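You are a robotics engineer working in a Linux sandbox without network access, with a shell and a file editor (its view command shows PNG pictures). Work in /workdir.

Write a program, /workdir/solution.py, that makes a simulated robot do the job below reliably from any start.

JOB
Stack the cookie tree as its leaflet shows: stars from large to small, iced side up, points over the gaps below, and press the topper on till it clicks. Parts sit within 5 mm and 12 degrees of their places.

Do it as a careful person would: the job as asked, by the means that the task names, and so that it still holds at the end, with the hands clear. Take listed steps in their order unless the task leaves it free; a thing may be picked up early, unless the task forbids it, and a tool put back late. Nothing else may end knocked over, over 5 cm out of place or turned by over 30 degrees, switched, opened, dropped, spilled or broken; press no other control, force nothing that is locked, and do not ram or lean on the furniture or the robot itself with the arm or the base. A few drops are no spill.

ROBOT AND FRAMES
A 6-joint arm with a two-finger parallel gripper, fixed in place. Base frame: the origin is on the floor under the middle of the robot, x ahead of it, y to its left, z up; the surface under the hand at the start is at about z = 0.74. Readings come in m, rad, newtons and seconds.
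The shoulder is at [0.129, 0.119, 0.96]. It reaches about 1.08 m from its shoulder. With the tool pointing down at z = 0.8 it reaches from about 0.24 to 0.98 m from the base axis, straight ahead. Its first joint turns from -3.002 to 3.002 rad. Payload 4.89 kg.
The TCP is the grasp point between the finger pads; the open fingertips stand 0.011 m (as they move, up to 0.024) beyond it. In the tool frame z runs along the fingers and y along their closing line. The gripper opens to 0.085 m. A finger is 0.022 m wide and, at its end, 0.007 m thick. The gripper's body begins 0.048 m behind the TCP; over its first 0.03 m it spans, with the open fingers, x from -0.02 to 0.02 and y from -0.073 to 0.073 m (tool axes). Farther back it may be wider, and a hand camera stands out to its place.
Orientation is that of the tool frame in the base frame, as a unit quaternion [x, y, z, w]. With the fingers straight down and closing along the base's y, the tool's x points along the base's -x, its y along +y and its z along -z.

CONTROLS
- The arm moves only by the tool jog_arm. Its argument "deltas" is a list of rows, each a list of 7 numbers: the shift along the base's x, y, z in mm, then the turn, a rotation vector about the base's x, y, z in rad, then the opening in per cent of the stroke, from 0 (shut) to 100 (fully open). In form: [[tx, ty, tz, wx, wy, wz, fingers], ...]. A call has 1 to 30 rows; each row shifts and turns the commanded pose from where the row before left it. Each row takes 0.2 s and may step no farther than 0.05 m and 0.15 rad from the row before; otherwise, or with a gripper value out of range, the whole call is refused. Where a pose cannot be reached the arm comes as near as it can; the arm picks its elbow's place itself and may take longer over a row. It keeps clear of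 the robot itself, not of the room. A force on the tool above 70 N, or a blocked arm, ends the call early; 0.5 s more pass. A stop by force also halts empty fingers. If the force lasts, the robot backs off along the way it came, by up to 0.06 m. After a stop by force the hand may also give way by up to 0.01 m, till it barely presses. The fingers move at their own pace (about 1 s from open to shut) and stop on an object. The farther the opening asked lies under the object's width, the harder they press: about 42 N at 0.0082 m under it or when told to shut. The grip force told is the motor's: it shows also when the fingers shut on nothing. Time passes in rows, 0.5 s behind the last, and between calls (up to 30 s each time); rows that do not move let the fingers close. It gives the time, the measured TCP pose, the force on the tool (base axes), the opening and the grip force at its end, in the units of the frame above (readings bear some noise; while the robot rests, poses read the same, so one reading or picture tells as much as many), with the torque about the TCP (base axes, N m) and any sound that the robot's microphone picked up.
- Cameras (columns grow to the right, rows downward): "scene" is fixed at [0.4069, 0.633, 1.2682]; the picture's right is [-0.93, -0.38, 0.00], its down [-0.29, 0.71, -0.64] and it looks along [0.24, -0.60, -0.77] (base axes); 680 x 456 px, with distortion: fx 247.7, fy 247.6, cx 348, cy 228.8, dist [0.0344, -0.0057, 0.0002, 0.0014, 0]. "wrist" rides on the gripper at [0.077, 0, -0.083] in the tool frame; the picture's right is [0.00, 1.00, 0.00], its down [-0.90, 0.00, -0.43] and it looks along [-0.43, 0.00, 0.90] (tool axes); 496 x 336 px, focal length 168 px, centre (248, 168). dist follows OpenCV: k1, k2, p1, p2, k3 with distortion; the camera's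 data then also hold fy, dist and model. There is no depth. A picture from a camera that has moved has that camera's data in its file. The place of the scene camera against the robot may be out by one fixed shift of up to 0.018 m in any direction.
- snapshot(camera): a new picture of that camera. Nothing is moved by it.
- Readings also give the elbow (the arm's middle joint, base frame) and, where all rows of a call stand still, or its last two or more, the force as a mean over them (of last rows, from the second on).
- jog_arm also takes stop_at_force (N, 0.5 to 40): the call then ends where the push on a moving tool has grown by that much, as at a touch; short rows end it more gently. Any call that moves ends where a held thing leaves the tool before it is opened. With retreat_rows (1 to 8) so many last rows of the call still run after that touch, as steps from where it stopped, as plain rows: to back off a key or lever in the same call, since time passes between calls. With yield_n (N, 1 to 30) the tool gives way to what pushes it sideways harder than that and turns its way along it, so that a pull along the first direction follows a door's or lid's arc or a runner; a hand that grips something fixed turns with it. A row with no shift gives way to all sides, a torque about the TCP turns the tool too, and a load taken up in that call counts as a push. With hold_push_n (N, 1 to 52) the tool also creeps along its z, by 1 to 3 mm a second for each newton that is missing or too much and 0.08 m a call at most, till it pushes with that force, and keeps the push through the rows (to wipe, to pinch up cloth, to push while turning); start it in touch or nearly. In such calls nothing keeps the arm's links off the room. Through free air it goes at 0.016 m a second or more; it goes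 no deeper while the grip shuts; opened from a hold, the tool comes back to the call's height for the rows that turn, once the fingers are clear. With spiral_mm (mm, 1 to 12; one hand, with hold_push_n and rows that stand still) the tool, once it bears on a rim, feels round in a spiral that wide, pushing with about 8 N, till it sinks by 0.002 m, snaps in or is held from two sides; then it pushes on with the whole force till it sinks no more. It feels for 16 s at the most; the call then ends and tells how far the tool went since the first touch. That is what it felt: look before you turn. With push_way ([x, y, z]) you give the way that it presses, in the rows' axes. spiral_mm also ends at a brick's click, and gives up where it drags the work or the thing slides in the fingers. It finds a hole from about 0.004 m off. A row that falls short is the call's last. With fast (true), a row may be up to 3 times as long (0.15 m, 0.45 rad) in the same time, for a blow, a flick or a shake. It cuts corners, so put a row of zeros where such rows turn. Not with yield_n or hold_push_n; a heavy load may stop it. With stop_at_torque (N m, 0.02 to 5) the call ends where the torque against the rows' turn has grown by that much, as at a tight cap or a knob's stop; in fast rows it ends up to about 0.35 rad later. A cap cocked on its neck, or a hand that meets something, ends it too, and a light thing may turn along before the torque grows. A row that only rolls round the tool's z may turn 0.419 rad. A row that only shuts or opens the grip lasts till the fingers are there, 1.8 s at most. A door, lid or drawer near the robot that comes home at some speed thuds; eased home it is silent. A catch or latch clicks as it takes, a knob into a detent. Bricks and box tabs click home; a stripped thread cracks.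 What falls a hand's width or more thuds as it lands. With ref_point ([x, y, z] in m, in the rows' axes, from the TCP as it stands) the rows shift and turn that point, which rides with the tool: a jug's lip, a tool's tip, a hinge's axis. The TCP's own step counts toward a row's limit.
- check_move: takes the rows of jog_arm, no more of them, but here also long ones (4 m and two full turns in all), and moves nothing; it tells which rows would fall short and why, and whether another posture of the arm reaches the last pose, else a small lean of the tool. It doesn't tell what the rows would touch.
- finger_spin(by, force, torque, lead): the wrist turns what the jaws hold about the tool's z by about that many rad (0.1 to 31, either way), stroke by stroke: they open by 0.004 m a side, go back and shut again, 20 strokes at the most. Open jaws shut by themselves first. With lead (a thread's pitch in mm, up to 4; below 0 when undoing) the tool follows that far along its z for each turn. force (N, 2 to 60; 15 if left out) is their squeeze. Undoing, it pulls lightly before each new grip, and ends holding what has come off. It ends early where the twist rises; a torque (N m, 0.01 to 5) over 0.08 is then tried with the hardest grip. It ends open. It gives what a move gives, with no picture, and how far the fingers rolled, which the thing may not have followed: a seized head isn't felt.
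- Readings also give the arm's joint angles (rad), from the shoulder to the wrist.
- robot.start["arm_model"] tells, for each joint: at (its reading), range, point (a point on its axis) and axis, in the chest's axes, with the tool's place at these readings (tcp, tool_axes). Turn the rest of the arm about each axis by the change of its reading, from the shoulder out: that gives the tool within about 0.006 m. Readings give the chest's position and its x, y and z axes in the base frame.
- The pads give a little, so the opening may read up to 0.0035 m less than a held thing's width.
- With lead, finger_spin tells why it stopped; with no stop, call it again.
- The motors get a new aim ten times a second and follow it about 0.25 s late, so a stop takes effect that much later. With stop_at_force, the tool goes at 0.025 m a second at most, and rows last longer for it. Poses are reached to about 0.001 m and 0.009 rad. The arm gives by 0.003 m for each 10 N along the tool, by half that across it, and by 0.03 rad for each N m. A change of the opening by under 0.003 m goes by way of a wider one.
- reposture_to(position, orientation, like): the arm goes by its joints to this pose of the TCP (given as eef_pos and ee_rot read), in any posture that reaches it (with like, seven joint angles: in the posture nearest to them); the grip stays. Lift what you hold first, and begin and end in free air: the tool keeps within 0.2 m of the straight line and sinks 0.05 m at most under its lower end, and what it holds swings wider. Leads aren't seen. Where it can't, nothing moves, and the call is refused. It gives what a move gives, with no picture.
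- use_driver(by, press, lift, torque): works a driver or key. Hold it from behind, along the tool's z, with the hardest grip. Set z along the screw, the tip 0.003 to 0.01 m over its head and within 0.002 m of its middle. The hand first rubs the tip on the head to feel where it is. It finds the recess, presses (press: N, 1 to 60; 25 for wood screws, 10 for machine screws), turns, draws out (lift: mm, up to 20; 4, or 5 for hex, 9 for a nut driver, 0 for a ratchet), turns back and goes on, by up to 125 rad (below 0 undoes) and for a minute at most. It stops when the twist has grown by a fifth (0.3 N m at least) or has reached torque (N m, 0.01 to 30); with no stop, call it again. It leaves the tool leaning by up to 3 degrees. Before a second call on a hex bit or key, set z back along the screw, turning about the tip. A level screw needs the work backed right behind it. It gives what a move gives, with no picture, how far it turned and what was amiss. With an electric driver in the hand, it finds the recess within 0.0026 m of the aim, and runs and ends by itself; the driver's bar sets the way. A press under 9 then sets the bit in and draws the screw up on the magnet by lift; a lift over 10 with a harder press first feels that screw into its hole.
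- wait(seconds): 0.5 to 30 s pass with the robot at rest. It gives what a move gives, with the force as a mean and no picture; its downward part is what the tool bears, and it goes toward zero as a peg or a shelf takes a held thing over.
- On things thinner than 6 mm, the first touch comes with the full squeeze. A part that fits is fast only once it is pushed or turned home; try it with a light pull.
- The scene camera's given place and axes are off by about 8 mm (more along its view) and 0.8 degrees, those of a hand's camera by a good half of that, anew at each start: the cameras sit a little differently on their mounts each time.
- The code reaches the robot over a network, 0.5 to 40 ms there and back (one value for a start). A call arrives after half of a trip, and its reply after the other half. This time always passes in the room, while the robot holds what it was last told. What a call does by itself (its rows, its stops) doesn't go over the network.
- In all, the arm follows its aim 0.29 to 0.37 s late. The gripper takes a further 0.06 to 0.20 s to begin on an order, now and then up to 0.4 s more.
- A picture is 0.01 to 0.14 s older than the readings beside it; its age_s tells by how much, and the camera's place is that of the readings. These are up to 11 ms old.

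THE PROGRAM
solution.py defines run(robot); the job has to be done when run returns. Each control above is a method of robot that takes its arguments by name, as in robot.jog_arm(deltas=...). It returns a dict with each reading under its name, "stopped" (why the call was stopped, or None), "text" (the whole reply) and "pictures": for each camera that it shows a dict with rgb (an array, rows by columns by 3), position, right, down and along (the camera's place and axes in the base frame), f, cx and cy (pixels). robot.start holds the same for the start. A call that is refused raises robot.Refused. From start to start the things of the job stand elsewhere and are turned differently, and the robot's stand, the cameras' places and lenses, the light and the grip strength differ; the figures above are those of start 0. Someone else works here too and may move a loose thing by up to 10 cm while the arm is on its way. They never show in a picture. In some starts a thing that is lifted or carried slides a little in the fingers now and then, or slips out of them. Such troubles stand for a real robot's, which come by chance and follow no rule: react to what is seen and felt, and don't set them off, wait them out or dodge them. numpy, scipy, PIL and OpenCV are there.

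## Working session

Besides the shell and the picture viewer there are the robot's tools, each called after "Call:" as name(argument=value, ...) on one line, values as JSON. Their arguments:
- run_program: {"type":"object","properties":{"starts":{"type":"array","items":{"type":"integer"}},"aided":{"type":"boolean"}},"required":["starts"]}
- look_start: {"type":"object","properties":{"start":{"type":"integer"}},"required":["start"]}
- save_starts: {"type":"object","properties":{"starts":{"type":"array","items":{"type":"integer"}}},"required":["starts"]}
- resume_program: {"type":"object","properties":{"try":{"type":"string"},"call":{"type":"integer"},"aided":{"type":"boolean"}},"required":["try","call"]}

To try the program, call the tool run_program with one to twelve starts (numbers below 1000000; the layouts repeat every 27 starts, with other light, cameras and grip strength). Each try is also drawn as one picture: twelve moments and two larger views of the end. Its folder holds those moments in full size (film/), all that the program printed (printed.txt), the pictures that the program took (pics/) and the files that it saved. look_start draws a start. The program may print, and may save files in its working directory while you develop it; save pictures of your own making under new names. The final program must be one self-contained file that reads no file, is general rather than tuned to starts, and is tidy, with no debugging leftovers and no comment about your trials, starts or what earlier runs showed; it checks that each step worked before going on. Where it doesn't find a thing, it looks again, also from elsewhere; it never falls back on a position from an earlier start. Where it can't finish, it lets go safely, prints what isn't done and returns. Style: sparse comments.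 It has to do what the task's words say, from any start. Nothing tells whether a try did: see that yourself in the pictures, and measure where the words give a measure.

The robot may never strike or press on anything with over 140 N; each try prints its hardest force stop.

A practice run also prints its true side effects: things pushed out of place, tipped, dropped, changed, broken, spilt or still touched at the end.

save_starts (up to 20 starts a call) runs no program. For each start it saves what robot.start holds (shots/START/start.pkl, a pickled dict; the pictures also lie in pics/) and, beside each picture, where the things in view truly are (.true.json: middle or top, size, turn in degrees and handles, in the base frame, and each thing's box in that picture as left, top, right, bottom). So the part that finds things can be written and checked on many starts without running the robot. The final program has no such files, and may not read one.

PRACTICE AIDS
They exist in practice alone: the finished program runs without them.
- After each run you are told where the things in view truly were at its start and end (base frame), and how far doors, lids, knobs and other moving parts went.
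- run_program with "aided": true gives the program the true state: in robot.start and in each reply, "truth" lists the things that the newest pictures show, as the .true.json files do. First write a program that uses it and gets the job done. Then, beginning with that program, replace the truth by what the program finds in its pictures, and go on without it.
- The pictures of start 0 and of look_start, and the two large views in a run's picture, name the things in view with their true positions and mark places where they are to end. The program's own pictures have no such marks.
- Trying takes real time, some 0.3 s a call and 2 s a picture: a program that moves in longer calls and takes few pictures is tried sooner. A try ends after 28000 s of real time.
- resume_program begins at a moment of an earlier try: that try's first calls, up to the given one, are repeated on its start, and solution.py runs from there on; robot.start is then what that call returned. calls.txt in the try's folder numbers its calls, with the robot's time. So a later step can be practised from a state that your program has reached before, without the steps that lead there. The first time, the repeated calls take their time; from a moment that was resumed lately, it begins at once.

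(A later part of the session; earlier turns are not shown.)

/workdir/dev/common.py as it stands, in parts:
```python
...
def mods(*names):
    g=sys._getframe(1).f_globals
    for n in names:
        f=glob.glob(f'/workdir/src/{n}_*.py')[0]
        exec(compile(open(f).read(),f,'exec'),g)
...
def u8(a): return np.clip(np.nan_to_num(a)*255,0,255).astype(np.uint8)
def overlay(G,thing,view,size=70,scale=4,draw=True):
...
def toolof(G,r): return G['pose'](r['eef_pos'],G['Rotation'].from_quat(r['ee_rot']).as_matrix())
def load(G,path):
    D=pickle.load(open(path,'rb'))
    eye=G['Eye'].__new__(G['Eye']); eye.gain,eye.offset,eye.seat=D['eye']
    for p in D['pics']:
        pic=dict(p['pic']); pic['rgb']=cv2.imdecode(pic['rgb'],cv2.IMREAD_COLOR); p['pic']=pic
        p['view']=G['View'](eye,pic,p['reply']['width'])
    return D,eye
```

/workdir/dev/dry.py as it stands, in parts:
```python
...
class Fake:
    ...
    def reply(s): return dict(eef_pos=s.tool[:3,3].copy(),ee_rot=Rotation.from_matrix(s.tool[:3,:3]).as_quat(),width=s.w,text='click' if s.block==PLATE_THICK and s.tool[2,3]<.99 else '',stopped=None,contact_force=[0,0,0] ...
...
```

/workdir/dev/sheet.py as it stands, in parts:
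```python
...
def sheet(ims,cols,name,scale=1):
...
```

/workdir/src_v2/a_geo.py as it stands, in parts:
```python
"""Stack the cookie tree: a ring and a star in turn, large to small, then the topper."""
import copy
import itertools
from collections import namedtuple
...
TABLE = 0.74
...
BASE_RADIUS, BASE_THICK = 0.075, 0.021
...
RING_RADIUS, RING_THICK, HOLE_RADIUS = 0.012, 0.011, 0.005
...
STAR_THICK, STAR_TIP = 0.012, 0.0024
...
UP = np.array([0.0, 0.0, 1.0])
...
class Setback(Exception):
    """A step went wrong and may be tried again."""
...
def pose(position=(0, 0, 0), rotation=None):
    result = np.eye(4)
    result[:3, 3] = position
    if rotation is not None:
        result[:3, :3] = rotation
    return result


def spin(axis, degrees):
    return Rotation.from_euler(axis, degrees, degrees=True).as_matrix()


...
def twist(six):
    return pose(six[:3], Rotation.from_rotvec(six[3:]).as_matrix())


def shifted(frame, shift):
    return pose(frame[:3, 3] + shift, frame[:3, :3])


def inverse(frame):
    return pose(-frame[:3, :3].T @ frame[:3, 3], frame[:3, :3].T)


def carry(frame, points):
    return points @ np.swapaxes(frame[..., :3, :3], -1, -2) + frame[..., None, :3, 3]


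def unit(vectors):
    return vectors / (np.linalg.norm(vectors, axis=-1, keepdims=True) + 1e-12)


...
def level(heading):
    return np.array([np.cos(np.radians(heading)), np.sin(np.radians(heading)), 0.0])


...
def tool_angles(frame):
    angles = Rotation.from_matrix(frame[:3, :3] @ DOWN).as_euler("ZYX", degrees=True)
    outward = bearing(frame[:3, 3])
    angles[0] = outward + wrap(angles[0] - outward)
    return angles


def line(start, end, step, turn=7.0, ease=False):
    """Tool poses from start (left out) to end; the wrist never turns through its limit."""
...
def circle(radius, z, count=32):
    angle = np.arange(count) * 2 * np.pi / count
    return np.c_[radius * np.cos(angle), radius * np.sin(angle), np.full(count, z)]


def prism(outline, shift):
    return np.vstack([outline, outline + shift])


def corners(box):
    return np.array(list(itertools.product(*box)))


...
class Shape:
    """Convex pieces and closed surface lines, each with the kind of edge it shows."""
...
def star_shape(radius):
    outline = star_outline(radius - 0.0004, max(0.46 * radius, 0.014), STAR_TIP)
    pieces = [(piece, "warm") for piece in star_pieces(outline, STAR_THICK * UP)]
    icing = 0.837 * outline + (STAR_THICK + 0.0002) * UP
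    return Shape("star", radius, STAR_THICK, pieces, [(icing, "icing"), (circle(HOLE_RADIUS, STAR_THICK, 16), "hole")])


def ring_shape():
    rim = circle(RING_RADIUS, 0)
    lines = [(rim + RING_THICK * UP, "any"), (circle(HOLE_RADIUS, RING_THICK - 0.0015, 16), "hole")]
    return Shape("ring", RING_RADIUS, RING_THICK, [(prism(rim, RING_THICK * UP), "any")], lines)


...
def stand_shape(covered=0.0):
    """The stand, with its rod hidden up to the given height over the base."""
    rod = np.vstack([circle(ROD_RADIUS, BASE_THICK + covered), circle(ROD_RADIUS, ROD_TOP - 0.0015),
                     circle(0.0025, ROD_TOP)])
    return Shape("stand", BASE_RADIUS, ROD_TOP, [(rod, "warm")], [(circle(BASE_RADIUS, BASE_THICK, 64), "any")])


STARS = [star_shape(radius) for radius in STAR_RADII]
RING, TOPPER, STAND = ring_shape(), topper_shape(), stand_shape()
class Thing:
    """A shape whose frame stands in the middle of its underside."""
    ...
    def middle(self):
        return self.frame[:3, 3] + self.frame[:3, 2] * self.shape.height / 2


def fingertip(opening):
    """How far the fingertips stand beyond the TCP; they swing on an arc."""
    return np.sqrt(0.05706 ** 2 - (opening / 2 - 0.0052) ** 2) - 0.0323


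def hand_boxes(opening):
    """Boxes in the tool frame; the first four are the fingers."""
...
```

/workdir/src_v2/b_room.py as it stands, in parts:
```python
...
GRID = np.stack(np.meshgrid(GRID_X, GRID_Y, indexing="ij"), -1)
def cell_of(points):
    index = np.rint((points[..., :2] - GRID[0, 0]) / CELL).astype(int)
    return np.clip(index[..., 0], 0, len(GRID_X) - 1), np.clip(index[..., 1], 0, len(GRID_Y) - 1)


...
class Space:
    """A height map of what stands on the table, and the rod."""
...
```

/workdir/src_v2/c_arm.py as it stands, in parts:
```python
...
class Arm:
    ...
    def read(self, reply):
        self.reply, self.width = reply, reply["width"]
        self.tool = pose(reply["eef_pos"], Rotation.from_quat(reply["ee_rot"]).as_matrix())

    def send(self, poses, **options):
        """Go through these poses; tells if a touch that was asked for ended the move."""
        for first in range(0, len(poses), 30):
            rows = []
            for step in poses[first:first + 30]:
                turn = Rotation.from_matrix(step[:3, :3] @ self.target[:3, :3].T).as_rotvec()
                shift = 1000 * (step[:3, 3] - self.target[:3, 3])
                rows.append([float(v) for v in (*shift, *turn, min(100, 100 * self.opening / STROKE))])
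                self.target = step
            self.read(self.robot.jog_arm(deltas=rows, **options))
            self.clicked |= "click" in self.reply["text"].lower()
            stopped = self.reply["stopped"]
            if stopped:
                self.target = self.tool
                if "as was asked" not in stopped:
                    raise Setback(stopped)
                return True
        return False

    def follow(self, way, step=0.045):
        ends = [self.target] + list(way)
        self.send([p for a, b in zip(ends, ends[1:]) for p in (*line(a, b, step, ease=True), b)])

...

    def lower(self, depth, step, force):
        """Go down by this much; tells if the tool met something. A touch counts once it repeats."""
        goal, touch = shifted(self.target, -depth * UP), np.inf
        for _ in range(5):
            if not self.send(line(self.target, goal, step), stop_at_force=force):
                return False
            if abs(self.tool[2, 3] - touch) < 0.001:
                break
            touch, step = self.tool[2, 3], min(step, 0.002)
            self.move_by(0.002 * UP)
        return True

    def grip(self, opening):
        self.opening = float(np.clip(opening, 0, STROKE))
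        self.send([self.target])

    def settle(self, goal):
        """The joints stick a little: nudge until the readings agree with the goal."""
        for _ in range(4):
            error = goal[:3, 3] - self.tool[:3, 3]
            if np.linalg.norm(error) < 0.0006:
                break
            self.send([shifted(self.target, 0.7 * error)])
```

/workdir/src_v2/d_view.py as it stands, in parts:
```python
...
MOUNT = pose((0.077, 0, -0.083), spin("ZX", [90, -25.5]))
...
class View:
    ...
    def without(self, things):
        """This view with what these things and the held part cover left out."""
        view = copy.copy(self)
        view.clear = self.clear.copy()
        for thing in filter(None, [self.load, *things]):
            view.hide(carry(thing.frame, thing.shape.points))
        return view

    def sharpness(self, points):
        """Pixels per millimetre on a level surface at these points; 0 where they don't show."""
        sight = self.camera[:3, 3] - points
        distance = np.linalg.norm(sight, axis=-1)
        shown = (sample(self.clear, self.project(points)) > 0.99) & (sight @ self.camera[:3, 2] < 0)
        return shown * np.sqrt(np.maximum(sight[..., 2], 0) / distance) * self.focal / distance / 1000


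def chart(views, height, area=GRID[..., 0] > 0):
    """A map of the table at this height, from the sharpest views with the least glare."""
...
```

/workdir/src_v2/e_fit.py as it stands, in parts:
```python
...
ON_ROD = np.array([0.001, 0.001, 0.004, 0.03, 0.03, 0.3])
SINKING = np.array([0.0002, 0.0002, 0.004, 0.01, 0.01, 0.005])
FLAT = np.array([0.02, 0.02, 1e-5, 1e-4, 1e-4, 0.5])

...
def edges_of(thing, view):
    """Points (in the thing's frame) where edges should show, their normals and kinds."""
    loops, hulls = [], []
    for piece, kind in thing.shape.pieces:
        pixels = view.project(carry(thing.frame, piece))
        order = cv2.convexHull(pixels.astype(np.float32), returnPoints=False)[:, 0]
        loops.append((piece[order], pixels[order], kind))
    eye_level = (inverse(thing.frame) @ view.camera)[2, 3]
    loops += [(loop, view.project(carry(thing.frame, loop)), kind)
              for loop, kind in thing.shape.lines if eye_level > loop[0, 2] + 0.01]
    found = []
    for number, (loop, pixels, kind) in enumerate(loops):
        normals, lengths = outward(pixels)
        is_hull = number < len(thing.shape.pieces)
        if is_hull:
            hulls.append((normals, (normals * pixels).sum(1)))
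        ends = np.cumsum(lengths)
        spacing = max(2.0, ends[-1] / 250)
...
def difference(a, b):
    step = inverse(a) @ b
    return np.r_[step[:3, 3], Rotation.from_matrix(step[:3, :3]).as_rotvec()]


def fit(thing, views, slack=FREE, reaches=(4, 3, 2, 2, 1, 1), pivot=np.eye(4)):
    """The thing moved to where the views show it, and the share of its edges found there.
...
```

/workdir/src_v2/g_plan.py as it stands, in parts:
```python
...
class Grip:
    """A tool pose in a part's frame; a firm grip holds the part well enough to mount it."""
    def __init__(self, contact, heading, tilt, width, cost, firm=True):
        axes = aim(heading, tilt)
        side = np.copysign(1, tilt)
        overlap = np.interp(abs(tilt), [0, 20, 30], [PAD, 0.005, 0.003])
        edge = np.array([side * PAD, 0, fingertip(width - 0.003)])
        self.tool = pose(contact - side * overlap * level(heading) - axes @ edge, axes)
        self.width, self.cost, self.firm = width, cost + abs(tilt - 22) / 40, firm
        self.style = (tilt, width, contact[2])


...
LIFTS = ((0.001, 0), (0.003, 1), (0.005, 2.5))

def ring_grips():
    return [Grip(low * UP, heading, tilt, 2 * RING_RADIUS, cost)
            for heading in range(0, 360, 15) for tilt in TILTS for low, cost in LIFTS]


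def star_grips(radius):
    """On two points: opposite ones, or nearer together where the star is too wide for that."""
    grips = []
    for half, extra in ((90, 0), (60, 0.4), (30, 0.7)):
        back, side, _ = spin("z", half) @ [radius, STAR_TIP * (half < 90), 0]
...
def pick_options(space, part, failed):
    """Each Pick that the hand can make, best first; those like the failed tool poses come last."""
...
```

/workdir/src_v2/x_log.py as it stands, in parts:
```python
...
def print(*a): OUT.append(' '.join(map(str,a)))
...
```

Call:
resume_program(try="015_start5", call=106, aided=true)

```text
start 5: the program ran to its end; ended at 320 s after 76 calls; force stops 0; side effects: tree star1 is still touched; picture: runs/018_start5/film.png
truly, at the start (base frame, m): tree stand middle [0.641, 0.181, 0.849], turned -94.0 degrees; fondant ring middle [0.516, 0.483, 0.745], turned -49.0 degrees; star cookie middle [0.788, 0.584, 0.752], turned 7.0 degrees; fondant ring middle [0.812, 0.457, 0.753], turned -180.0 degrees; star cookie middle [0.85, -0.189, 0.754], turned 60.0 degrees; fondant ring middle [0.756, 0.256, 0.745], turned 100.0 degrees; star cookie middle [0.683, -0.209, 0.752], turned 99.0 degrees; fondant ring middle [0.406, 0.274, 0.745], turned -149.0 degrees; star cookie middle [0.831, 0.356, 0.754], turned 91.0 degrees; fondant ring middle [0.475, 0.307, 0.745], turned -94.0 degrees; star cookie middle [0.381, -0.045, 0.746], turned 57.0 degrees; fondant ring middle [0.416, 0.032, 0.745], turned -2.0 degrees; star cookie middle [0.675, 0.35, 0.754], turned 32.0 degrees; fondant ring middle [0.666, 0.069, 0.753], turned 140.0 degrees; star cookie middle [0.424, 0.456, 0.746], turned -177.0 degrees; fondant ring middle [0.651, -0.035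, 0.753], turned 107.0 degrees
truly, at the end (base frame, m): tree stand middle [0.641, 0.181, 0.849], turned -94.0 degrees; fondant ring middle [0.516, 0.483, 0.745], turned -49.0 degrees; star cookie middle [0.613, 0.181, 1.011], turned -44.0 degrees; fondant ring middle [0.812, 0.457, 0.753], turned -180.0 degrees; star cookie middle [0.85, -0.189, 0.754], turned 60.0 degrees; fondant ring middle [0.756, 0.256, 0.745], turned 100.0 degrees; star cookie middle [0.683, -0.209, 0.752], turned 99.0 degrees; fondant ring middle [0.406, 0.274, 0.745], turned -149.0 degrees; star cookie middle [0.831, 0.356, 0.754], turned 91.0 degrees; fondant ring middle [0.475, 0.307, 0.745], turned -94.0 degrees; star cookie middle [0.381, -0.045, 0.746], turned 57.0 degrees; fondant ring middle [0.416, 0.032, 0.745], turned -2.0 degrees; star cookie middle [0.675, 0.35, 0.754], turned 32.0 degrees; fondant ring middle [0.641, 0.181, 0.767], turned 151.0 degrees; star cookie middle [0.424, 0.456, 0.746], turned -177.0 degrees; fondant ring middle [0.651, -0.035, 0.753], turned 107.0 degrees
h0 d2.0 y1.2 f4 from [ 2.4 -0.3  0.3]: ![  1.3  -0.1 -12.3] [  1.4   0.4 -23.4] rot [-0.   0.  -0.1] [('tree', [641.0, 181.0, 849.0], 0), ('star', [642.0, 181.0, 951.0], 3)]
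h90 d2.0 y1.2 f4 from [-0.5  2.6  0.7]: [  0.4   1.1 -24.5] rot [ 0.3 -0.4  0.2] [('tree', [641.0, 181.0, 849.0], 0), ('star', [641.0, 181.0, 952.0], 6)]
h180 d2.0 y1.2 f4 from [-1.4 -0.4  0.5]: [ -0.4   0.1 -23.7] rot [ 0.  -0.7 -0. ] [('tree', [641.0, 181.0, 849.0], 0), ('star', [640.0, 181.0, 956.0], 11)]
["joints allow a turn about the tool's z of: [2.967, -3.142]", 'chest position: [0.0001, 0.0, 0.9598]', 'chest axes: [[1.0, 0.0, 0.0], [0.0, 1.0, 0.0], [0.0, 0.0, 1.0]]']
h270 d2.0 y1.2 f4 from [-0.5 -2.   0. ]: ![  0.   -1.  -24.1] [  0.   -1.  -24.1] deep![  1.5  -0.3 -32. ] F[0.2, 0.9, -1.5] t236 deep![  1.7  -0.3 -33.8] F[0.6, -0.2, 1.2] t237 deep![  1.7  -0.3 -34.3] F[0.4, 0.7, 1.1] t238 deep![  1.6  -0.2 -34.6] F[0.0, -0.6, 2.1] t239 rot [-0.4 -1.9 -0.4] [('tree', [641.0, 181.0, 849.0], 0), ('star', [641.0, 181.0, 953.0], 19)]
h0 d3.0 y1.0 f5 from [ 3.5  0.6 -0.4]: [  2.3   0.2 -24.3] rot [ 0.1 -0.2  0.1] [('tree', [641.0, 181.0, 849.0], 0), ('star', [641.0, 181.0, 963.0], 19)]
h90 d3.0 y1.0 f5 from [-0.4  2.7 -0.1]: [ -0.1   2.4 -25. ] rot [ 0.2 -0.2  0.2] [('tree', [641.0, 181.0, 849.0], 0), ('star', [639.0, 183.0, 963.0], 19)]
h180 d3.0 y1.0 f5 from [-2.9  0.3 -0.4]: [ -2.7   0.  -24.1] rot [-0.2  0.3 -0.3] [('tree', [641.0, 181.0, 849.0], 0), ('star', [636.0, 181.0, 963.0], 19)]
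["joints allow a turn about the tool's z of: [2.967, -3.142]", 'chest position: [0.0001, 0.0, 0.9598]', 'chest axes: [[1.0, 0.0, 0.0], [0.0, 1.0, 0.0], [0.0, 0.0, 1.0]]']
h270 d3.0 y1.0 f5 from [-0.4 -2.6  0.1]: [ -0.8  -2.3 -25.5] deep[  -4.9   -8.9 -170.8] F[0.3, -0.2, -0.6] t290 rot [0.2 1.  0.5] [('tree', [641.0, 181.0, 849.0], 0)]
h45 d4.5 y1.0 f4 from [3.2 3.3 0.3]: [  3.5   3.3 -23.5] rot [ 0.1 -0.1  0.1] [('tree', [641.0, 181.0, 849.0], 0), ('star', [624.0, 185.0, 989.0], 57)]
h180 d7.0 y1.0 f4 from [-7.2  0.6  0.5]: [ -6.9   0.7 -25.4] rot [ 0.1  0.3 -0. ] [('tree', [641.0, 181.0, 849.0], 0), ('star', [614.0, 182.0, 987.0], 56)]
```

```bash
cd /workdir && python3 - <<'EOF'
import pickle
D=pickle.load(open('/workdir/runs/015_start5/D.pkl','rb'))
for n,k,o in D['log']:
    if n==587: print([k for k in o], o['text'][:400])
EOF
ls runs/018_start5/pics | head -30; cat runs/018_start5/pics/$(ls runs/018_start5/pics | grep json | head -1); cat dev/t18.py dev/sheet.py 2>/dev/null | head -60; ls dev
```

```text
['stopped', 'text', 'time_s', 'eef_pos', 'ee_rot', 'contact_force', 'ft_torque', 'width', 'finger_force', 'joint angles', 'elbow', "joints allow a turn about the tool's z of", 'chest position', 'chest axes', 'heard', 'stopped in row 19', 'truth'] time_s: 1030.2
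eef_pos: [0.6414, 0.1808, 0.9908]
ee_rot: [-0.706, 0.708, -0.001, -0.001]
contact_force: [-2.5, 0.4, -1.5]
ft_torque: [-0.16, -0.04, -0.03]
width: 0.0098
finger_force: 20.8
joint angles: [0.08, 0.3, 0.0, 1.618, 1.918, 1.573, -1.487]
elbow: [0.1854, 0.0164, 1.3649]
joints allow a turn about the tool's z of: [4.538, -1.571]
chest position: [-0.0, 0.0, 0.9598]
chest axes: [[1.0, 0.0, 0
139_wrist.json
139_wrist.png
148_wrist.json
148_wrist.png
157_wrist.json
157_wrist.png
168_wrist.json
168_wrist.png
177_wrist.json
177_wrist.png
185_wrist.json
185_wrist.png
192_wrist.json
192_wrist.png
201_wrist.json
201_wrist.png
208_wrist.json
208_wrist.png
216_wrist.json
216_wrist.png
{"position": [0.4932, 0.1797, 1.0178], "right": [-0.0072, 1.0, 0.0], "down": [0.6998, 0.005, 0.7144], "along": [0.7144, 0.0052, -0.6997], "f": 168.3, "cx": 248.0, "cy": 168.0, "age_s": 0.026}from common import *
mods('a','b','d','e','f'); G=globals()
ORDER=[sh for st in STARS for sh in(RING,st)]+[TOPPER]
D,eye=load(G,sys.argv[1]+'/D.pkl'); ims=[]
for p in D['pics']:
    v=p['view']; tool=toolof(G,p['reply']); sh=ORDER[p['level']]
    if p['held']:
        th=Thing(sh,tool@p['held'][1])
        f,q=fit(th,[v],np.array([.004,.0005,.004,.01,.15,.02]),pivot=inverse(th.frame)@tool)
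        a,b=(v.project(carry(t.frame,sh.points)) for t in(th,f))
        sc=v.focal/1000/np.linalg.norm(th.middle-v.camera[:3,3])
        print(p['n'],p['held'][0],'q%.2f'%q,'shift mm %.1f'%(np.linalg.norm(a-b,axis=1).mean()/sc),((b-a).mean(0)/sc).round(1),'3d',((f.middle-th.middle)*1000).round(1),'lean %.1f'%lean_of(f.frame))
        if len(ims)<16 and p['level'] in(0,1,2,5,9,10,12,13): ims.append(overlay(G,th,v,*((200,1.5) if sh is not RING and p['level']<11 else (100,3))))
sheet(ims,4,'s6')
import sys,pickle,cv2,numpy as np
def sheet(ims,cols,name,scale=1):
    ims=[cv2.resize(i,None,fx=scale,fy=scale,interpolation=cv2.INTER_CUBIC if scale>1 else cv2.INTER_AREA) if scale!=1 else i for i in ims]
    h=max(i.shape[0] for i in ims);w=max(i.shape[1] for i in ims)
    rows=(len(ims)+cols-1)//cols
    o=np.zeros((rows*h,cols*w,3),np.uint8)
    for k,i in enumerate(ims):
        if i.ndim==2: i=np.dstack([i]*3)
        o[k//cols*h:k//cols*h+i.shape[0],k%cols*w:k%cols*w+i.shape[1]]=i
    cv2.imwrite('/workdir/pics/'+name+'.png',o[:,:,::-1])
cal.pkl
calls.py
charts.pkl
common.py
dry.py
sheet.py
t1.py
t10.py
t11.py
t12.py
t13.py
t14.py
t15.py
t16.py
t17.py
t18.py
t19.py
t2.py
t3.py
t4.py
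t5.py
t6.py
t7.py
t8.py
t9.py
```

```bash
cd /workdir && cat > dev/t20.py <<'EOF'
from common import *
import json
mods('a','b','d','e','f','g'); G=globals()
ORDER=[sh for st in STARS for sh in(RING,st)]+[TOPPER]
HELD=np.array([0.0003,0.0003,0.004,0.01,0.15,0.02])
def pivot_of(load,tool):
    # level frame on the closing line, through the pads' contact
    sh=load.shape; rel=inverse(load.frame)@tool
    y=rel[:3,1]*[1,1,0]; y=unit(y); x=np.cross(y,UP)
    w={RING:0,TOPPER:0}.get(sh)
    return rel,x,y
def test(load,tool,width,v):
    rel,x,y=pivot_of(load,tool); sh=load.shape
    back=np.sqrt(max(sh.radius**2-(width/2)**2,0)) if sh in STARS and width<2*sh.radius-.004 else 0
    x0=x*np.sign(x@rel[:3,3]) if back else x
    pivot=pose(back*x0+(sh.height/2 if sh is not TOPPER else .028)*UP,np.c_[-x0,np.cross(UP,-x0),UP])
    gs=[Thing(sh,load.frame@pivot@twist([0,0,-s,0,-np.radians(a),0])@inverse(pivot)) for s,a in ((0,0),(.005,0),(0,8),(0,-8),(0,18))]
    fs=[fit(g,[v],HELD,pivot=pivot) for g in gs]
    f,q=max(fs,key=lambda p:p[1])
    d=difference(load.frame@pivot,f.frame@pivot)
    return f,q,d
ims=[]
for run in sys.argv[1:]:
  D,eye=load(G,run+'/D.pkl')
  for k,p in enumerate(D['pics']):
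    v=p['view']; tool=toolof(G,p['reply']); sh=ORDER[p['level']]
    if p['held'] and p['stage'][-1]=='mount' and not(D['pics'][k+1]['held'] and D['pics'][k+1]['stage'][-1]=='mount'):
        th=Thing(sh,tool@p['held'][1]); f,q,d=test(th,tool,p['reply']['width'],v)
        t=[t for t in p['truth'] if t['centre'][2]>.97 and t['name']!='tree stand']
        print(p['n'],p['held'][0],'q%.2f'%q,'sunk %.1f hinge %.1f yaw %.1f'%(d[2]*1e3,-np.degrees(d[4]),np.degrees(d[5])),t and ('err',((f.middle-t[0]['centre'])*1e3).round(1),'was',((th.middle-t[0]['centre'])*1e3).round(1),'tilt',t[0].get('tilt')))
        if p['n']==101 and '5' in run[-1]: keep=p['held'][1],eye
held,eye=keep
for f in sorted(glob.glob('/workdir/runs/018_start5/pics/*.json')):
    pic=json.load(open(f)); pic['rgb']=cv2.imread(f[:-4]+'png')[...,::-1]; pic['position']=np.array(pic['position'])
    v=View(eye,pic,.0612); tool=v.told@inverse(MOUNT); th=Thing(STARS[0],tool@held)
    g,q,d=test(th,tool,.0612,v); print('q%.2f'%q,'sunk %.1f hinge %.1f yaw %.1f'%(d[2]*1e3,-np.degrees(d[4]),np.degrees(d[5])),(g.middle*1e3).round(1)); ims.append(overlay(G,g,v,200,1.5))
sheet(ims,5,'s6')
EOF
python3 dev/t20.py runs/015_start0 runs/015_start5 | sed 's/array//g'
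```

```text
39 ring q0.69 sunk -0.0 hinge 2.5 yaw 0.0 ('err', ([-0.2,  0.1,  0.2]), 'was', ([-0.2,  0.1,  0.2]), 'tilt', 1)
64 114 mm star q0.43 sunk 1.0 hinge -6.7 yaw 0.4 ('err', ([-0.6, -0. , -0.4]), 'was', ([-0.4, -0.3,  4.2]), 'tilt', 4)
89 ring q0.66 sunk -0.2 hinge 1.9 yaw -0.0 ('err', ([-0.4,  0.6,  0.5]), 'was', ([-0.4,  0.6,  0.7]), 'tilt', 1)
117 104 mm star q0.56 sunk 0.2 hinge -0.7 yaw -0.7 ('err', ([0.1, 0. , 0.5]), 'was', ([-0.3,  0.5,  0.8]), 'tilt', 1)
148 ring q0.67 sunk 0.3 hinge 1.1 yaw -0.0 ('err', ([-0.7, -0. ,  0.7]), 'was', ([-0.7, -0.1,  0.4]), 'tilt', 0)
171 94 mm star q0.52 sunk 1.0 hinge -2.1 yaw 0.4 ('err', ([ 0.1, -0.2,  0.4]), 'was', ([-0.1, -0.5,  0.8]), 'tilt', 0)
196 ring q0.64 sunk -0.3 hinge 0.1 yaw 0.0 ('err', ([ 0.7,  0.4, -0.6]), 'was', ([ 0.7,  0.5, -0.3]), 'tilt', 0)
222 84 mm star q0.58 sunk 0.0 hinge -0.4 yaw -0.0 ('err', ([0.1, 0.2, 0.5]), 'was', ([0.1, 0.1, 0.6]), 'tilt', 0)
245 ring q0.75 sunk -0.0 hinge 2.7 yaw -0.0 ('err', ([ 0.2, -0.1,  0.7]), 'was', ([ 0.2, -0.1,  0.7]), 'tilt', 1)
272 74 mm star q0.52 sunk -0.6 hinge 1.4 yaw -0.1 ('err', ([ 0.6,  0.1, -0. ]), 'was', ([ 0.3, -0. ,  0.6]), 'tilt', 0)
296 ring q0.83 sunk -0.3 hinge 0.3 yaw -0.0 ('err', ([-0.4,  0.4,  0.3]), 'was', ([-0.4,  0.3,  0.6]), 'tilt', 1)
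323 64 mm star q0.53 sunk -1.2 hinge 1.4 yaw 0.1 ('err', ([-0.4,  0.1,  0.2]), 'was', ([-0.5, -0.1,  1.4]), 'tilt', 1)
356 ring q0.70 sunk 0.1 hinge 4.2 yaw 0.0 ('err', ([-0.1,  0.3,  0.7]), 'was', ([-0.1,  0.3,  0.7]), 'tilt', 2)
379 54 mm star q0.47 sunk -0.9 hinge 0.7 yaw 0.0 ('err', ([-0.1,  0.4,  0.3]), 'was', ([-0.3,  0.3,  1.2]), 'tilt', 0)
407 ring q0.84 sunk 1.5 hinge 2.5 yaw 0.0 ('err', ([ 1.8,  0.7, -1.5]), 'was', ([ 1.7,  0.6, -3. ]), 'tilt', 1)
43 ring q0.74 sunk -0.3 hinge 1.5 yaw 0.0 ('err', ([-0.5,  0.3,  0.1]), 'was', ([-0.6,  0.4,  0.4]), 'tilt', 0)
68 114 mm star q0.43 sunk 0.1 hinge -1.7 yaw 0.2 ('err', ([-1.1,  0.2,  0.3]), 'was', ([-1.2,  0. ,  1.6]), 'tilt', 0)
101 114 mm star q0.46 sunk 0.6 hinge -1.7 yaw 0.1 ('err', ([-0.3,  0.3, -0.6]), 'was', ([-0.4,  0.1,  0.2]), 'tilt', 0)
130 ring q0.68 sunk 0.4 hinge 2.2 yaw -0.0 ('err', ([-0.4, -0.1,  0.4]), 'was', ([-0.4, -0.1, -0. ]), 'tilt', 2)
156 104 mm star q0.48 sunk 0.7 hinge -5.8 yaw -0.1 ('err', ([-0.1,  0. , -0.9]), 'was', ([-0.2,  0.3,  2.9]), 'tilt', 4)
191 104 mm star q0.46 sunk -0.6 hinge -0.3 yaw 0.7 ('err', ([-0.1, -0.4,  0. ]), 'was', ([ 0. , -0.9,  0.8]), 'tilt', 0)
217 ring q0.72 sunk 0.0 hinge 1.3 yaw 0.0 ('err', ([ 1. ,  0.2, -0.2]), 'was', ([ 1. ,  0.2, -0.2]), 'tilt', 1)
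251 94 mm star q0.46 sunk 0.3 hinge -0.8 yaw -0.1 ('err', ([ 0.1, -0.3,  0.1]), 'was', ([ 0. , -0.3,  0.3]), 'tilt', 0)
280 ring q0.72 sunk 0.1 hinge 0.4 yaw 0.0 ('err', ([ 0.1,  0.3, -0.3]), 'was', ([ 0.1,  0.3, -0.4]), 'tilt', 1)
308 84 mm star q0.43 sunk 0.2 hinge -1.3 yaw 0.7 ('err', ([-0.2, -0.1, -0.1]), 'was', ([-0.3, -0.2,  0.1]), 'tilt', 0)
333 ring q0.79 sunk -1.2 hinge 22.6 yaw 0.0 ('err', ([-0. , -0.3, -1.4]), 'was', ([ 0.5, -0.2, -0.2]), 'tilt', 1)
358 74 mm star q0.45 sunk 0.4 hinge -1.2 yaw 0.2 ('err', ([-0.7,  0.1,  0.1]), 'was', ([-0.6, -0.3,  0. ]), 'tilt', 0)
389 ring q0.67 sunk -0.1 hinge 1.7 yaw -0.0 ('err', ([ 0.2, -0.2, -0.3]), 'was', ([ 0.1, -0.1, -0.2]), 'tilt', 1)
415 64 mm star q0.46 sunk -0.1 hinge -1.7 yaw 1.1 ('err', ([-0.5, -0.1, -0.2]), 'was', ([-0.5, -0.3,  0.3]), 'tilt', 1)
444 ring q0.74 sunk 0.6 hinge 2.3 yaw -0.0 ('err', ([-0.1,  0.2,  0.9]), 'was', ([-0.2,  0.1,  0.3]), 'tilt', 1)
468 54 mm star q0.46 sunk -0.8 hinge 1.9 yaw 0.2 ('err', ([ 0.5, -0.1, -0.7]), 'was', ([0.4, 0. , 0.1]), 'tilt', 0)
494 ring q0.71 sunk 0.3 hinge 3.0 yaw 0.0 ('err', ([ 0.1,  0.4, -0.1]), 'was', ([ 0.1,  0.3, -0.4]), 'tilt', 1)
554 44 mm star q0.61 sunk -0.7 hinge 0.3 yaw -0.2 []
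581 topper q0.61 sunk -0.7 hinge -1.3 yaw 0.0 []
q0.50 sunk 0.3 hinge 1.1 yaw 0.0 [643.2 180.5 949.6]
q0.42 sunk -0.7 hinge 6.6 yaw 0.1 [641.9 181.2 952.7]
q0.50 sunk 0.5 hinge 7.2 yaw 0.1 [641.1 180.5 955. ]
q0.55 sunk 0.1 hinge 16.6 yaw 0.3 [641.5 180.5 952.6]
q0.54 sunk 0.2 hinge 18.7 yaw 0.3 [641.4 180.4 963.1]
q0.54 sunk 0.3 hinge 18.5 yaw 0.3 [639.  182.8 962.3]
q0.54 sunk 0.3 hinge 18.4 yaw 0.3 [636.5 180.6 962.5]
q0.10 sunk 0.5 hinge 17.6 yaw 0.3 [634.2 170.6 815.3]
q0.12 sunk 0.6 hinge -9.6 yaw 0.2 [644.6 183.1 940.8]
q0.12 sunk 0.3 hinge 18.3 yaw 0.3 [632.  180.6 961.6]
```

```bash
cd /workdir && cat > dev/t21.py <<'EOF'
from common import *
mods('a','b','d','e','f'); G=globals()
D,eye=load(G,'runs/015_start0/D.pkl')
ps=[p for p in D['pics'] if 440<=p['n']<=454]
vs=[p['view'] for p in ps]
rgb,sh=chart(vs,TABLE+.016)
c=np.array([.783,.203,.752]); i,j=cell_of(c)
ims=[cv2.resize(u8(rgb[i-100:i+100,j-100:j+100][::-1,::-1]),None,fx=1.5,fy=1.5)]
old=[p['view'] for p in D['pics'] if p['n']<=24]
rgb,sh=chart(old,TABLE+.016); ims.append(cv2.resize(u8(rgb[i-100:i+100,j-100:j+100][::-1,::-1]),None,fx=1.5,fy=1.5))
t=Thing(RING,pose(c-[0,0,.005]))
for v in vs:
    if v.sharpness(c[None])[0]>0: ims.append(overlay(G,t,v,50,6,False)); print(v.sharpness(c[None]))
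sheet(ims,4,'s6')
EOF
python3 dev/t21.py
```

```text
[0.2851]
[0.4613]
[0.3804]
[0.2311]
[0.2858]
[0.2725]
```

View /workdir/pics/s6.png

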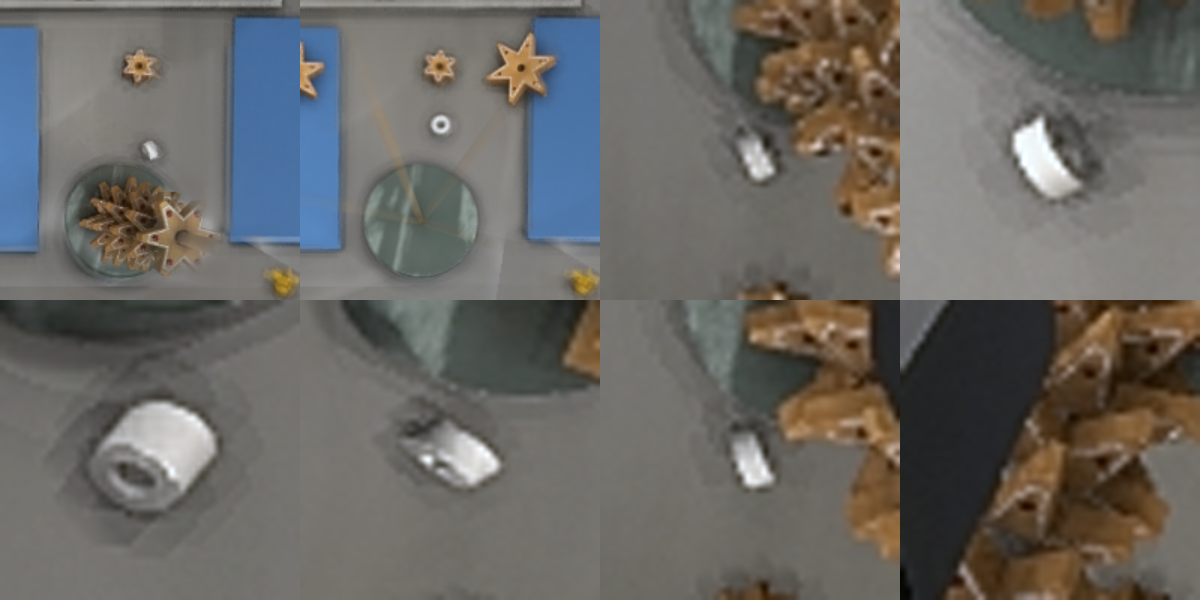

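```bash
cd /workdir && cat > dev/t22.py <<'EOF'
from common import *
import json
mods('a','b','d','e','f','g'); G=globals()
ORDER=[sh for st in STARS for sh in(RING,st)]+[TOPPER]
for run in sys.argv[1:]:
  D,eye=load(G,run+'/D.pkl'); s=''
  for k,p in enumerate(D['pics']):
    v=p['view']; tool=toolof(G,p['reply']); sh=ORDER[p['level']]
    if p['held'] and p['stage'][-1]=='mount' and not(D['pics'][k+1]['held'] and D['pics'][k+1]['stage'][-1]=='mount'):
        v.load=Thing(sh,tool@p['held'][1]); tree=[]; h=BASE_THICK
        for q in ORDER[:p['level']]:
            tree.append(Thing(q,pose(p['stand'][:3,3]+h*UP,spin('z',90+30*STARS.index(q) if q in STARS else 0)))); h+=q.height
        st=Thing(stand_shape(h-BASE_THICK),p['stand']); c=v.without(tree[1::2])
        f,q=fit(st,[c],FLAT); kinds=edges_of(st,c)[2]
        f2,q2=fit(Thing(st.shape,shifted(st.frame,[.015,.01,0])),[c],FLAT)
        s+='%d q%.2f/%.2f %s n%d,%d | '%(p['level'],q,q2,((f.frame-st.frame)[:2,3]*1e3).round(1),(kinds==0).sum(),(kinds==3).sum())
  print(s)
m={}
for f in glob.glob('/workdir/shots/*/pics/*.true.json')+glob.glob('/workdir/shots/*/*.true.json'):
    d=json.load(open(f)); d=d if isinstance(d,list) else d.get('things',d)
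    for t in d: m[t['name']]=max(m.get(t['name'],0),t.get('tilt',0))
print(m)
EOF
python3 dev/t22.py runs/015_start0 runs/015_start5
```

```text
0 q0.61/0.10 [-0.7  0.2] n124,114 | 1 q0.59/0.08 [0.9 0.3] n90,135 | 2 q0.69/0.12 [-0.5  0.1] n56,93 | 3 q0.68/0.30 [1.2 0.7] n32,91 | 4 q0.68/0.11 [-0.5 -0.2] n53,69 | 5 q0.68/0.12 [1.5 0. ] n27,92 | 6 q0.71/0.14 [0.4 0.4] n47,66 | 7 q0.68/0.32 [0.7 0.6] n24,85 | 8 q0.66/0.11 [-0.4 -0.2] n32,90 | 9 q0.66/0.09 [0.5 0. ] n38,61 | 10 q0.70/0.16 [0.3 0.1] n27,86 | 11 q0.65/0.41 [-0.5 -0.1] n37,66 | 12 q0.73/0.24 [-0.1 -0.1] n0,80 | 13 q0.67/0.15 [0.6 0.5] n5,101 | 14 q0.65/0.15 [0.9 0.2] n7,103 | 
0 q0.54/0.09 [-0.7 -0.2] n127,117 | 1 q0.60/0.10 [0.7 0.5] n80,125 | 1 q0.58/0.10 [0.9 0.1] n80,127 | 2 q0.64/0.12 [-0.5 -0.1] n60,89 | 3 q0.68/0.31 [1.3 0.7] n34,90 | 3 q0.70/0.36 [0.9 0.1] n34,92 | 4 q0.60/0.12 [-0.6 -0.2] n54,72 | 5 q0.65/0.10 [1.4 0. ] n31,93 | 6 q0.63/0.13 [0.1 0.4] n51,64 | 7 q0.58/0.11 [ 1.1 -0.3] n37,109 | 8 q0.64/0.11 [-1.3 -0.1] n56,40 | 9 q0.66/0.35 [1.3 0.8] n20,98 | 10 q0.65/0.12 [ 0.  -0.3] n28,86 | 11 q0.66/0.13 [1.1 0.2] n16,97 | 12 q0.63/0.16 [0.4 0.1] n15,103 | 13 q0.68/0.14 [0.7 0.1] n6,101 | 14 q0.67/0.12 [-0.2  0.3] n11,91 | 15 q0.74/0.25 [-0.6  0.5] n0,80 | 16 q0.75/0.31 [0.5 0.7] n0,80 | 
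{'tree stand': 0, 'fondant ring': 38, 'star cookie': 15}
```

```bash
cd /workdir && python3 - <<'EOF'
import re
def sub(path, old, new):
    s=open(path).read(); assert s.count(old)==1,(path,old,s.count(old)); open(path,'w').write(s.replace(old,new))

# ---- shapes
sub('src/a_geo.py','import copy\n','import contextlib\nimport copy\n')
sub('src/a_geo.py','''    return Shape("star", radius, STAR_THICK, pieces, [(icing, "icing"), (circle(HOLE_RADIUS, STAR_THICK, 16), "hole")])
''','''    holes = [(circle(HOLE_RADIUS, z, 16), "hole") for z in (0, STAR_THICK)]
    return Shape("star", radius, STAR_THICK, pieces, [(icing, "icing")] + holes)
''')
sub('src/a_geo.py','''    lines = [(rim + RING_THICK * UP, "any"), (circle(HOLE_RADIUS, RING_THICK - 0.0015, 16), "hole")]
    return Shape("ring", RING_RADIUS, RING_THICK, [(prism(rim, RING_THICK * UP), "any")], lines)
''','''    lines = [(rim + z * UP, "any") for z in (0, RING_THICK)]
    lines += [(circle(HOLE_RADIUS, z, 16), "hole") for z in (0.0015, RING_THICK - 0.0015)]
    return Shape("ring", RING_RADIUS, RING_THICK, [(prism(rim, RING_THICK * UP), "any")], lines)
''')
sub('src/a_geo.py','''        return self.frame[:3, 3] + self.frame[:3, 2] * self.shape.height / 2
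''','''        return self.frame[:3, 3] + self.frame[:3, 2] * self.shape.height / 2

    def flipped(self):
        return Thing(self.shape, self.frame @ pose(self.shape.height * UP, spin("x", 180)))
''')
sub('src/e_fit.py','''              for loop, kind in thing.shape.lines if eye_level > loop[0, 2] + 0.01]''',
'''              for loop, kind in thing.shape.lines if (eye_level - loop[0, 2]) * np.sign(loop[0, 2] - 0.005) > 0.01]''')
sub('src/e_fit.py','''SINKING = np.array([0.0002, 0.0002, 0.004, 0.01, 0.01, 0.005])
''','''SINKING = np.array([0.0003, 0.0003, 0.004, 0.01, 0.01, 0.02])
HINGED = np.array([0.0003, 0.0003, 0.004, 0.01, 0.15, 0.02])
''')

# ---- arm
s=open('src/c_arm.py').read()
a=s.index('            self.clicked |='); b=s.index('    def follow')
s=s[:a]+'''            self.clicked |= any(sound in str(self.reply.get("heard")) for sound in ("snap", "click"))
            stopped = self.reply["stopped"]
            if stopped or "yield_n" in options:
                self.target = self.tool
            if stopped and "as was asked" not in stopped:
                raise Setback(stopped.split(";")[0])
            if stopped:
                return True
        return False

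'''+s[b:]
a=s.index('    def lower'); b=s.index('    def grip')
s=s[:a]+'''    def lower(self, depth, step, force, **options):
        """Go down by this much; tells if something bars the way. A touch counts once it repeats."""
        bottom, touch = self.target[2, 3] - depth, np.inf
        for _ in range(12):
            way = line(self.target, shifted(self.target, (bottom - self.target[2, 3]) * UP), step)
            if self.send(way[:30], stop_at_force=force, **options):
                if self.tool[2, 3] > touch - 0.0004:
                    break
                touch = self.tool[2, 3]
            elif len(way) <= 30:
                return False
        return True

'''+s[b:]
s=s.replace('''    def settle(''','''    def holding(self):
        self.send([self.target])
        return self.width > self.opening + 0.001 and self.reply["finger_force"] > 2

    def settle(''')
open('src/c_arm.py','w').write(s)

# ---- grips
sub('src/g_plan.py','''        self.width, self.cost, self.firm = width''','''        self.pivot = pose(contact + 0.005 * UP, spin("z", heading))
        self.width, self.cost, self.firm = width''')
sub('src/g_plan.py','''def ring_grips():
    return [Grip(low * UP, heading, tilt, 2 * RING_RADIUS, cost)
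            for heading in range(0, 360, 15) for tilt in TILTS for low, cost in LIFTS]
''','''def ring_grips():
    """Across its middle; the last ones are for a ring that stands on its rim."""
    headings = range(0, 360, 15)
    flat = [Grip(low * UP, heading, tilt, 2 * RING_RADIUS, cost)
            for heading in headings for tilt in TILTS for low, cost in LIFTS]
    on_rim = [Grip(-0.002 * UP - 0.002 * level(heading) * np.sign(tilt), heading, tilt, 2 * RING_RADIUS, 5, False)
              for heading in headings for tilt in (45, -45, -60)]
    return flat + on_rim
''')
EOF
python3 - <<'EOF'
import sys; sys.path.insert(0,'/workdir/dev')
from common import *
mods('a','b','d','e','f','g'); G=globals()
# ring on rim: which grips are free, and how much of the contact line do the pads cover
ground=np.full(GRID.shape[:2],TABLE,np.float32)
fr=pose((.6,0,TABLE+.012),spin('ZY',[0,90]))@pose(-.0055*UP)
for th in (Thing(RING,fr),Thing(RING,fr).flipped()):
    for p in pick_options(Space(ground),th,[])[:6]:
        rel=inverse(p.tool)@th.frame
        line_=carry(rel,np.linspace(0,.011,12)[:,None]*UP); ins=(abs(line_[:,0])<.011)&(line_[:,2]<fingertip(.021))
        print('%.1f'%p.cost,p.grip.style,p.grip.firm,tool_angles(p.tool).round(),'cover',ins.sum(),'low %.1f'%(1000*(carry(p.tool,corners(hand_boxes(.021)[0]))[:,2].min()-TABLE)))
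    print()
EOF
```

```text
5.6 (45, 0.024, np.float64(-0.002)) False [ 0. 45.  0.] cover 9 low 1.4
9.5 (-60, 0.024, np.float64(-0.002)) False [172. -29.  17.] cover 5 low 8.9
9.5 (-60, 0.024, np.float64(-0.002)) False [-172.  -29.  -17.] cover 5 low 1.5

6.7 (-45, 0.024, np.float64(-0.002)) False [ -0. -45.   0.] cover 9 low 1.4
7.0 (-60, 0.024, np.float64(-0.002)) False [ -0. -30.   0.] cover 5 low 6.0
7.2 (-60, 0.024, np.float64(-0.002)) False [ -8. -29.  17.] cover 5 low 8.9
7.2 (-60, 0.024, np.float64(-0.002)) False [  8. -29. -17.] cover 5 low 1.5
8.1 (45, 0.024, np.float64(-0.002)) False [-180.   45.    0.] cover 9 low 1.4
```

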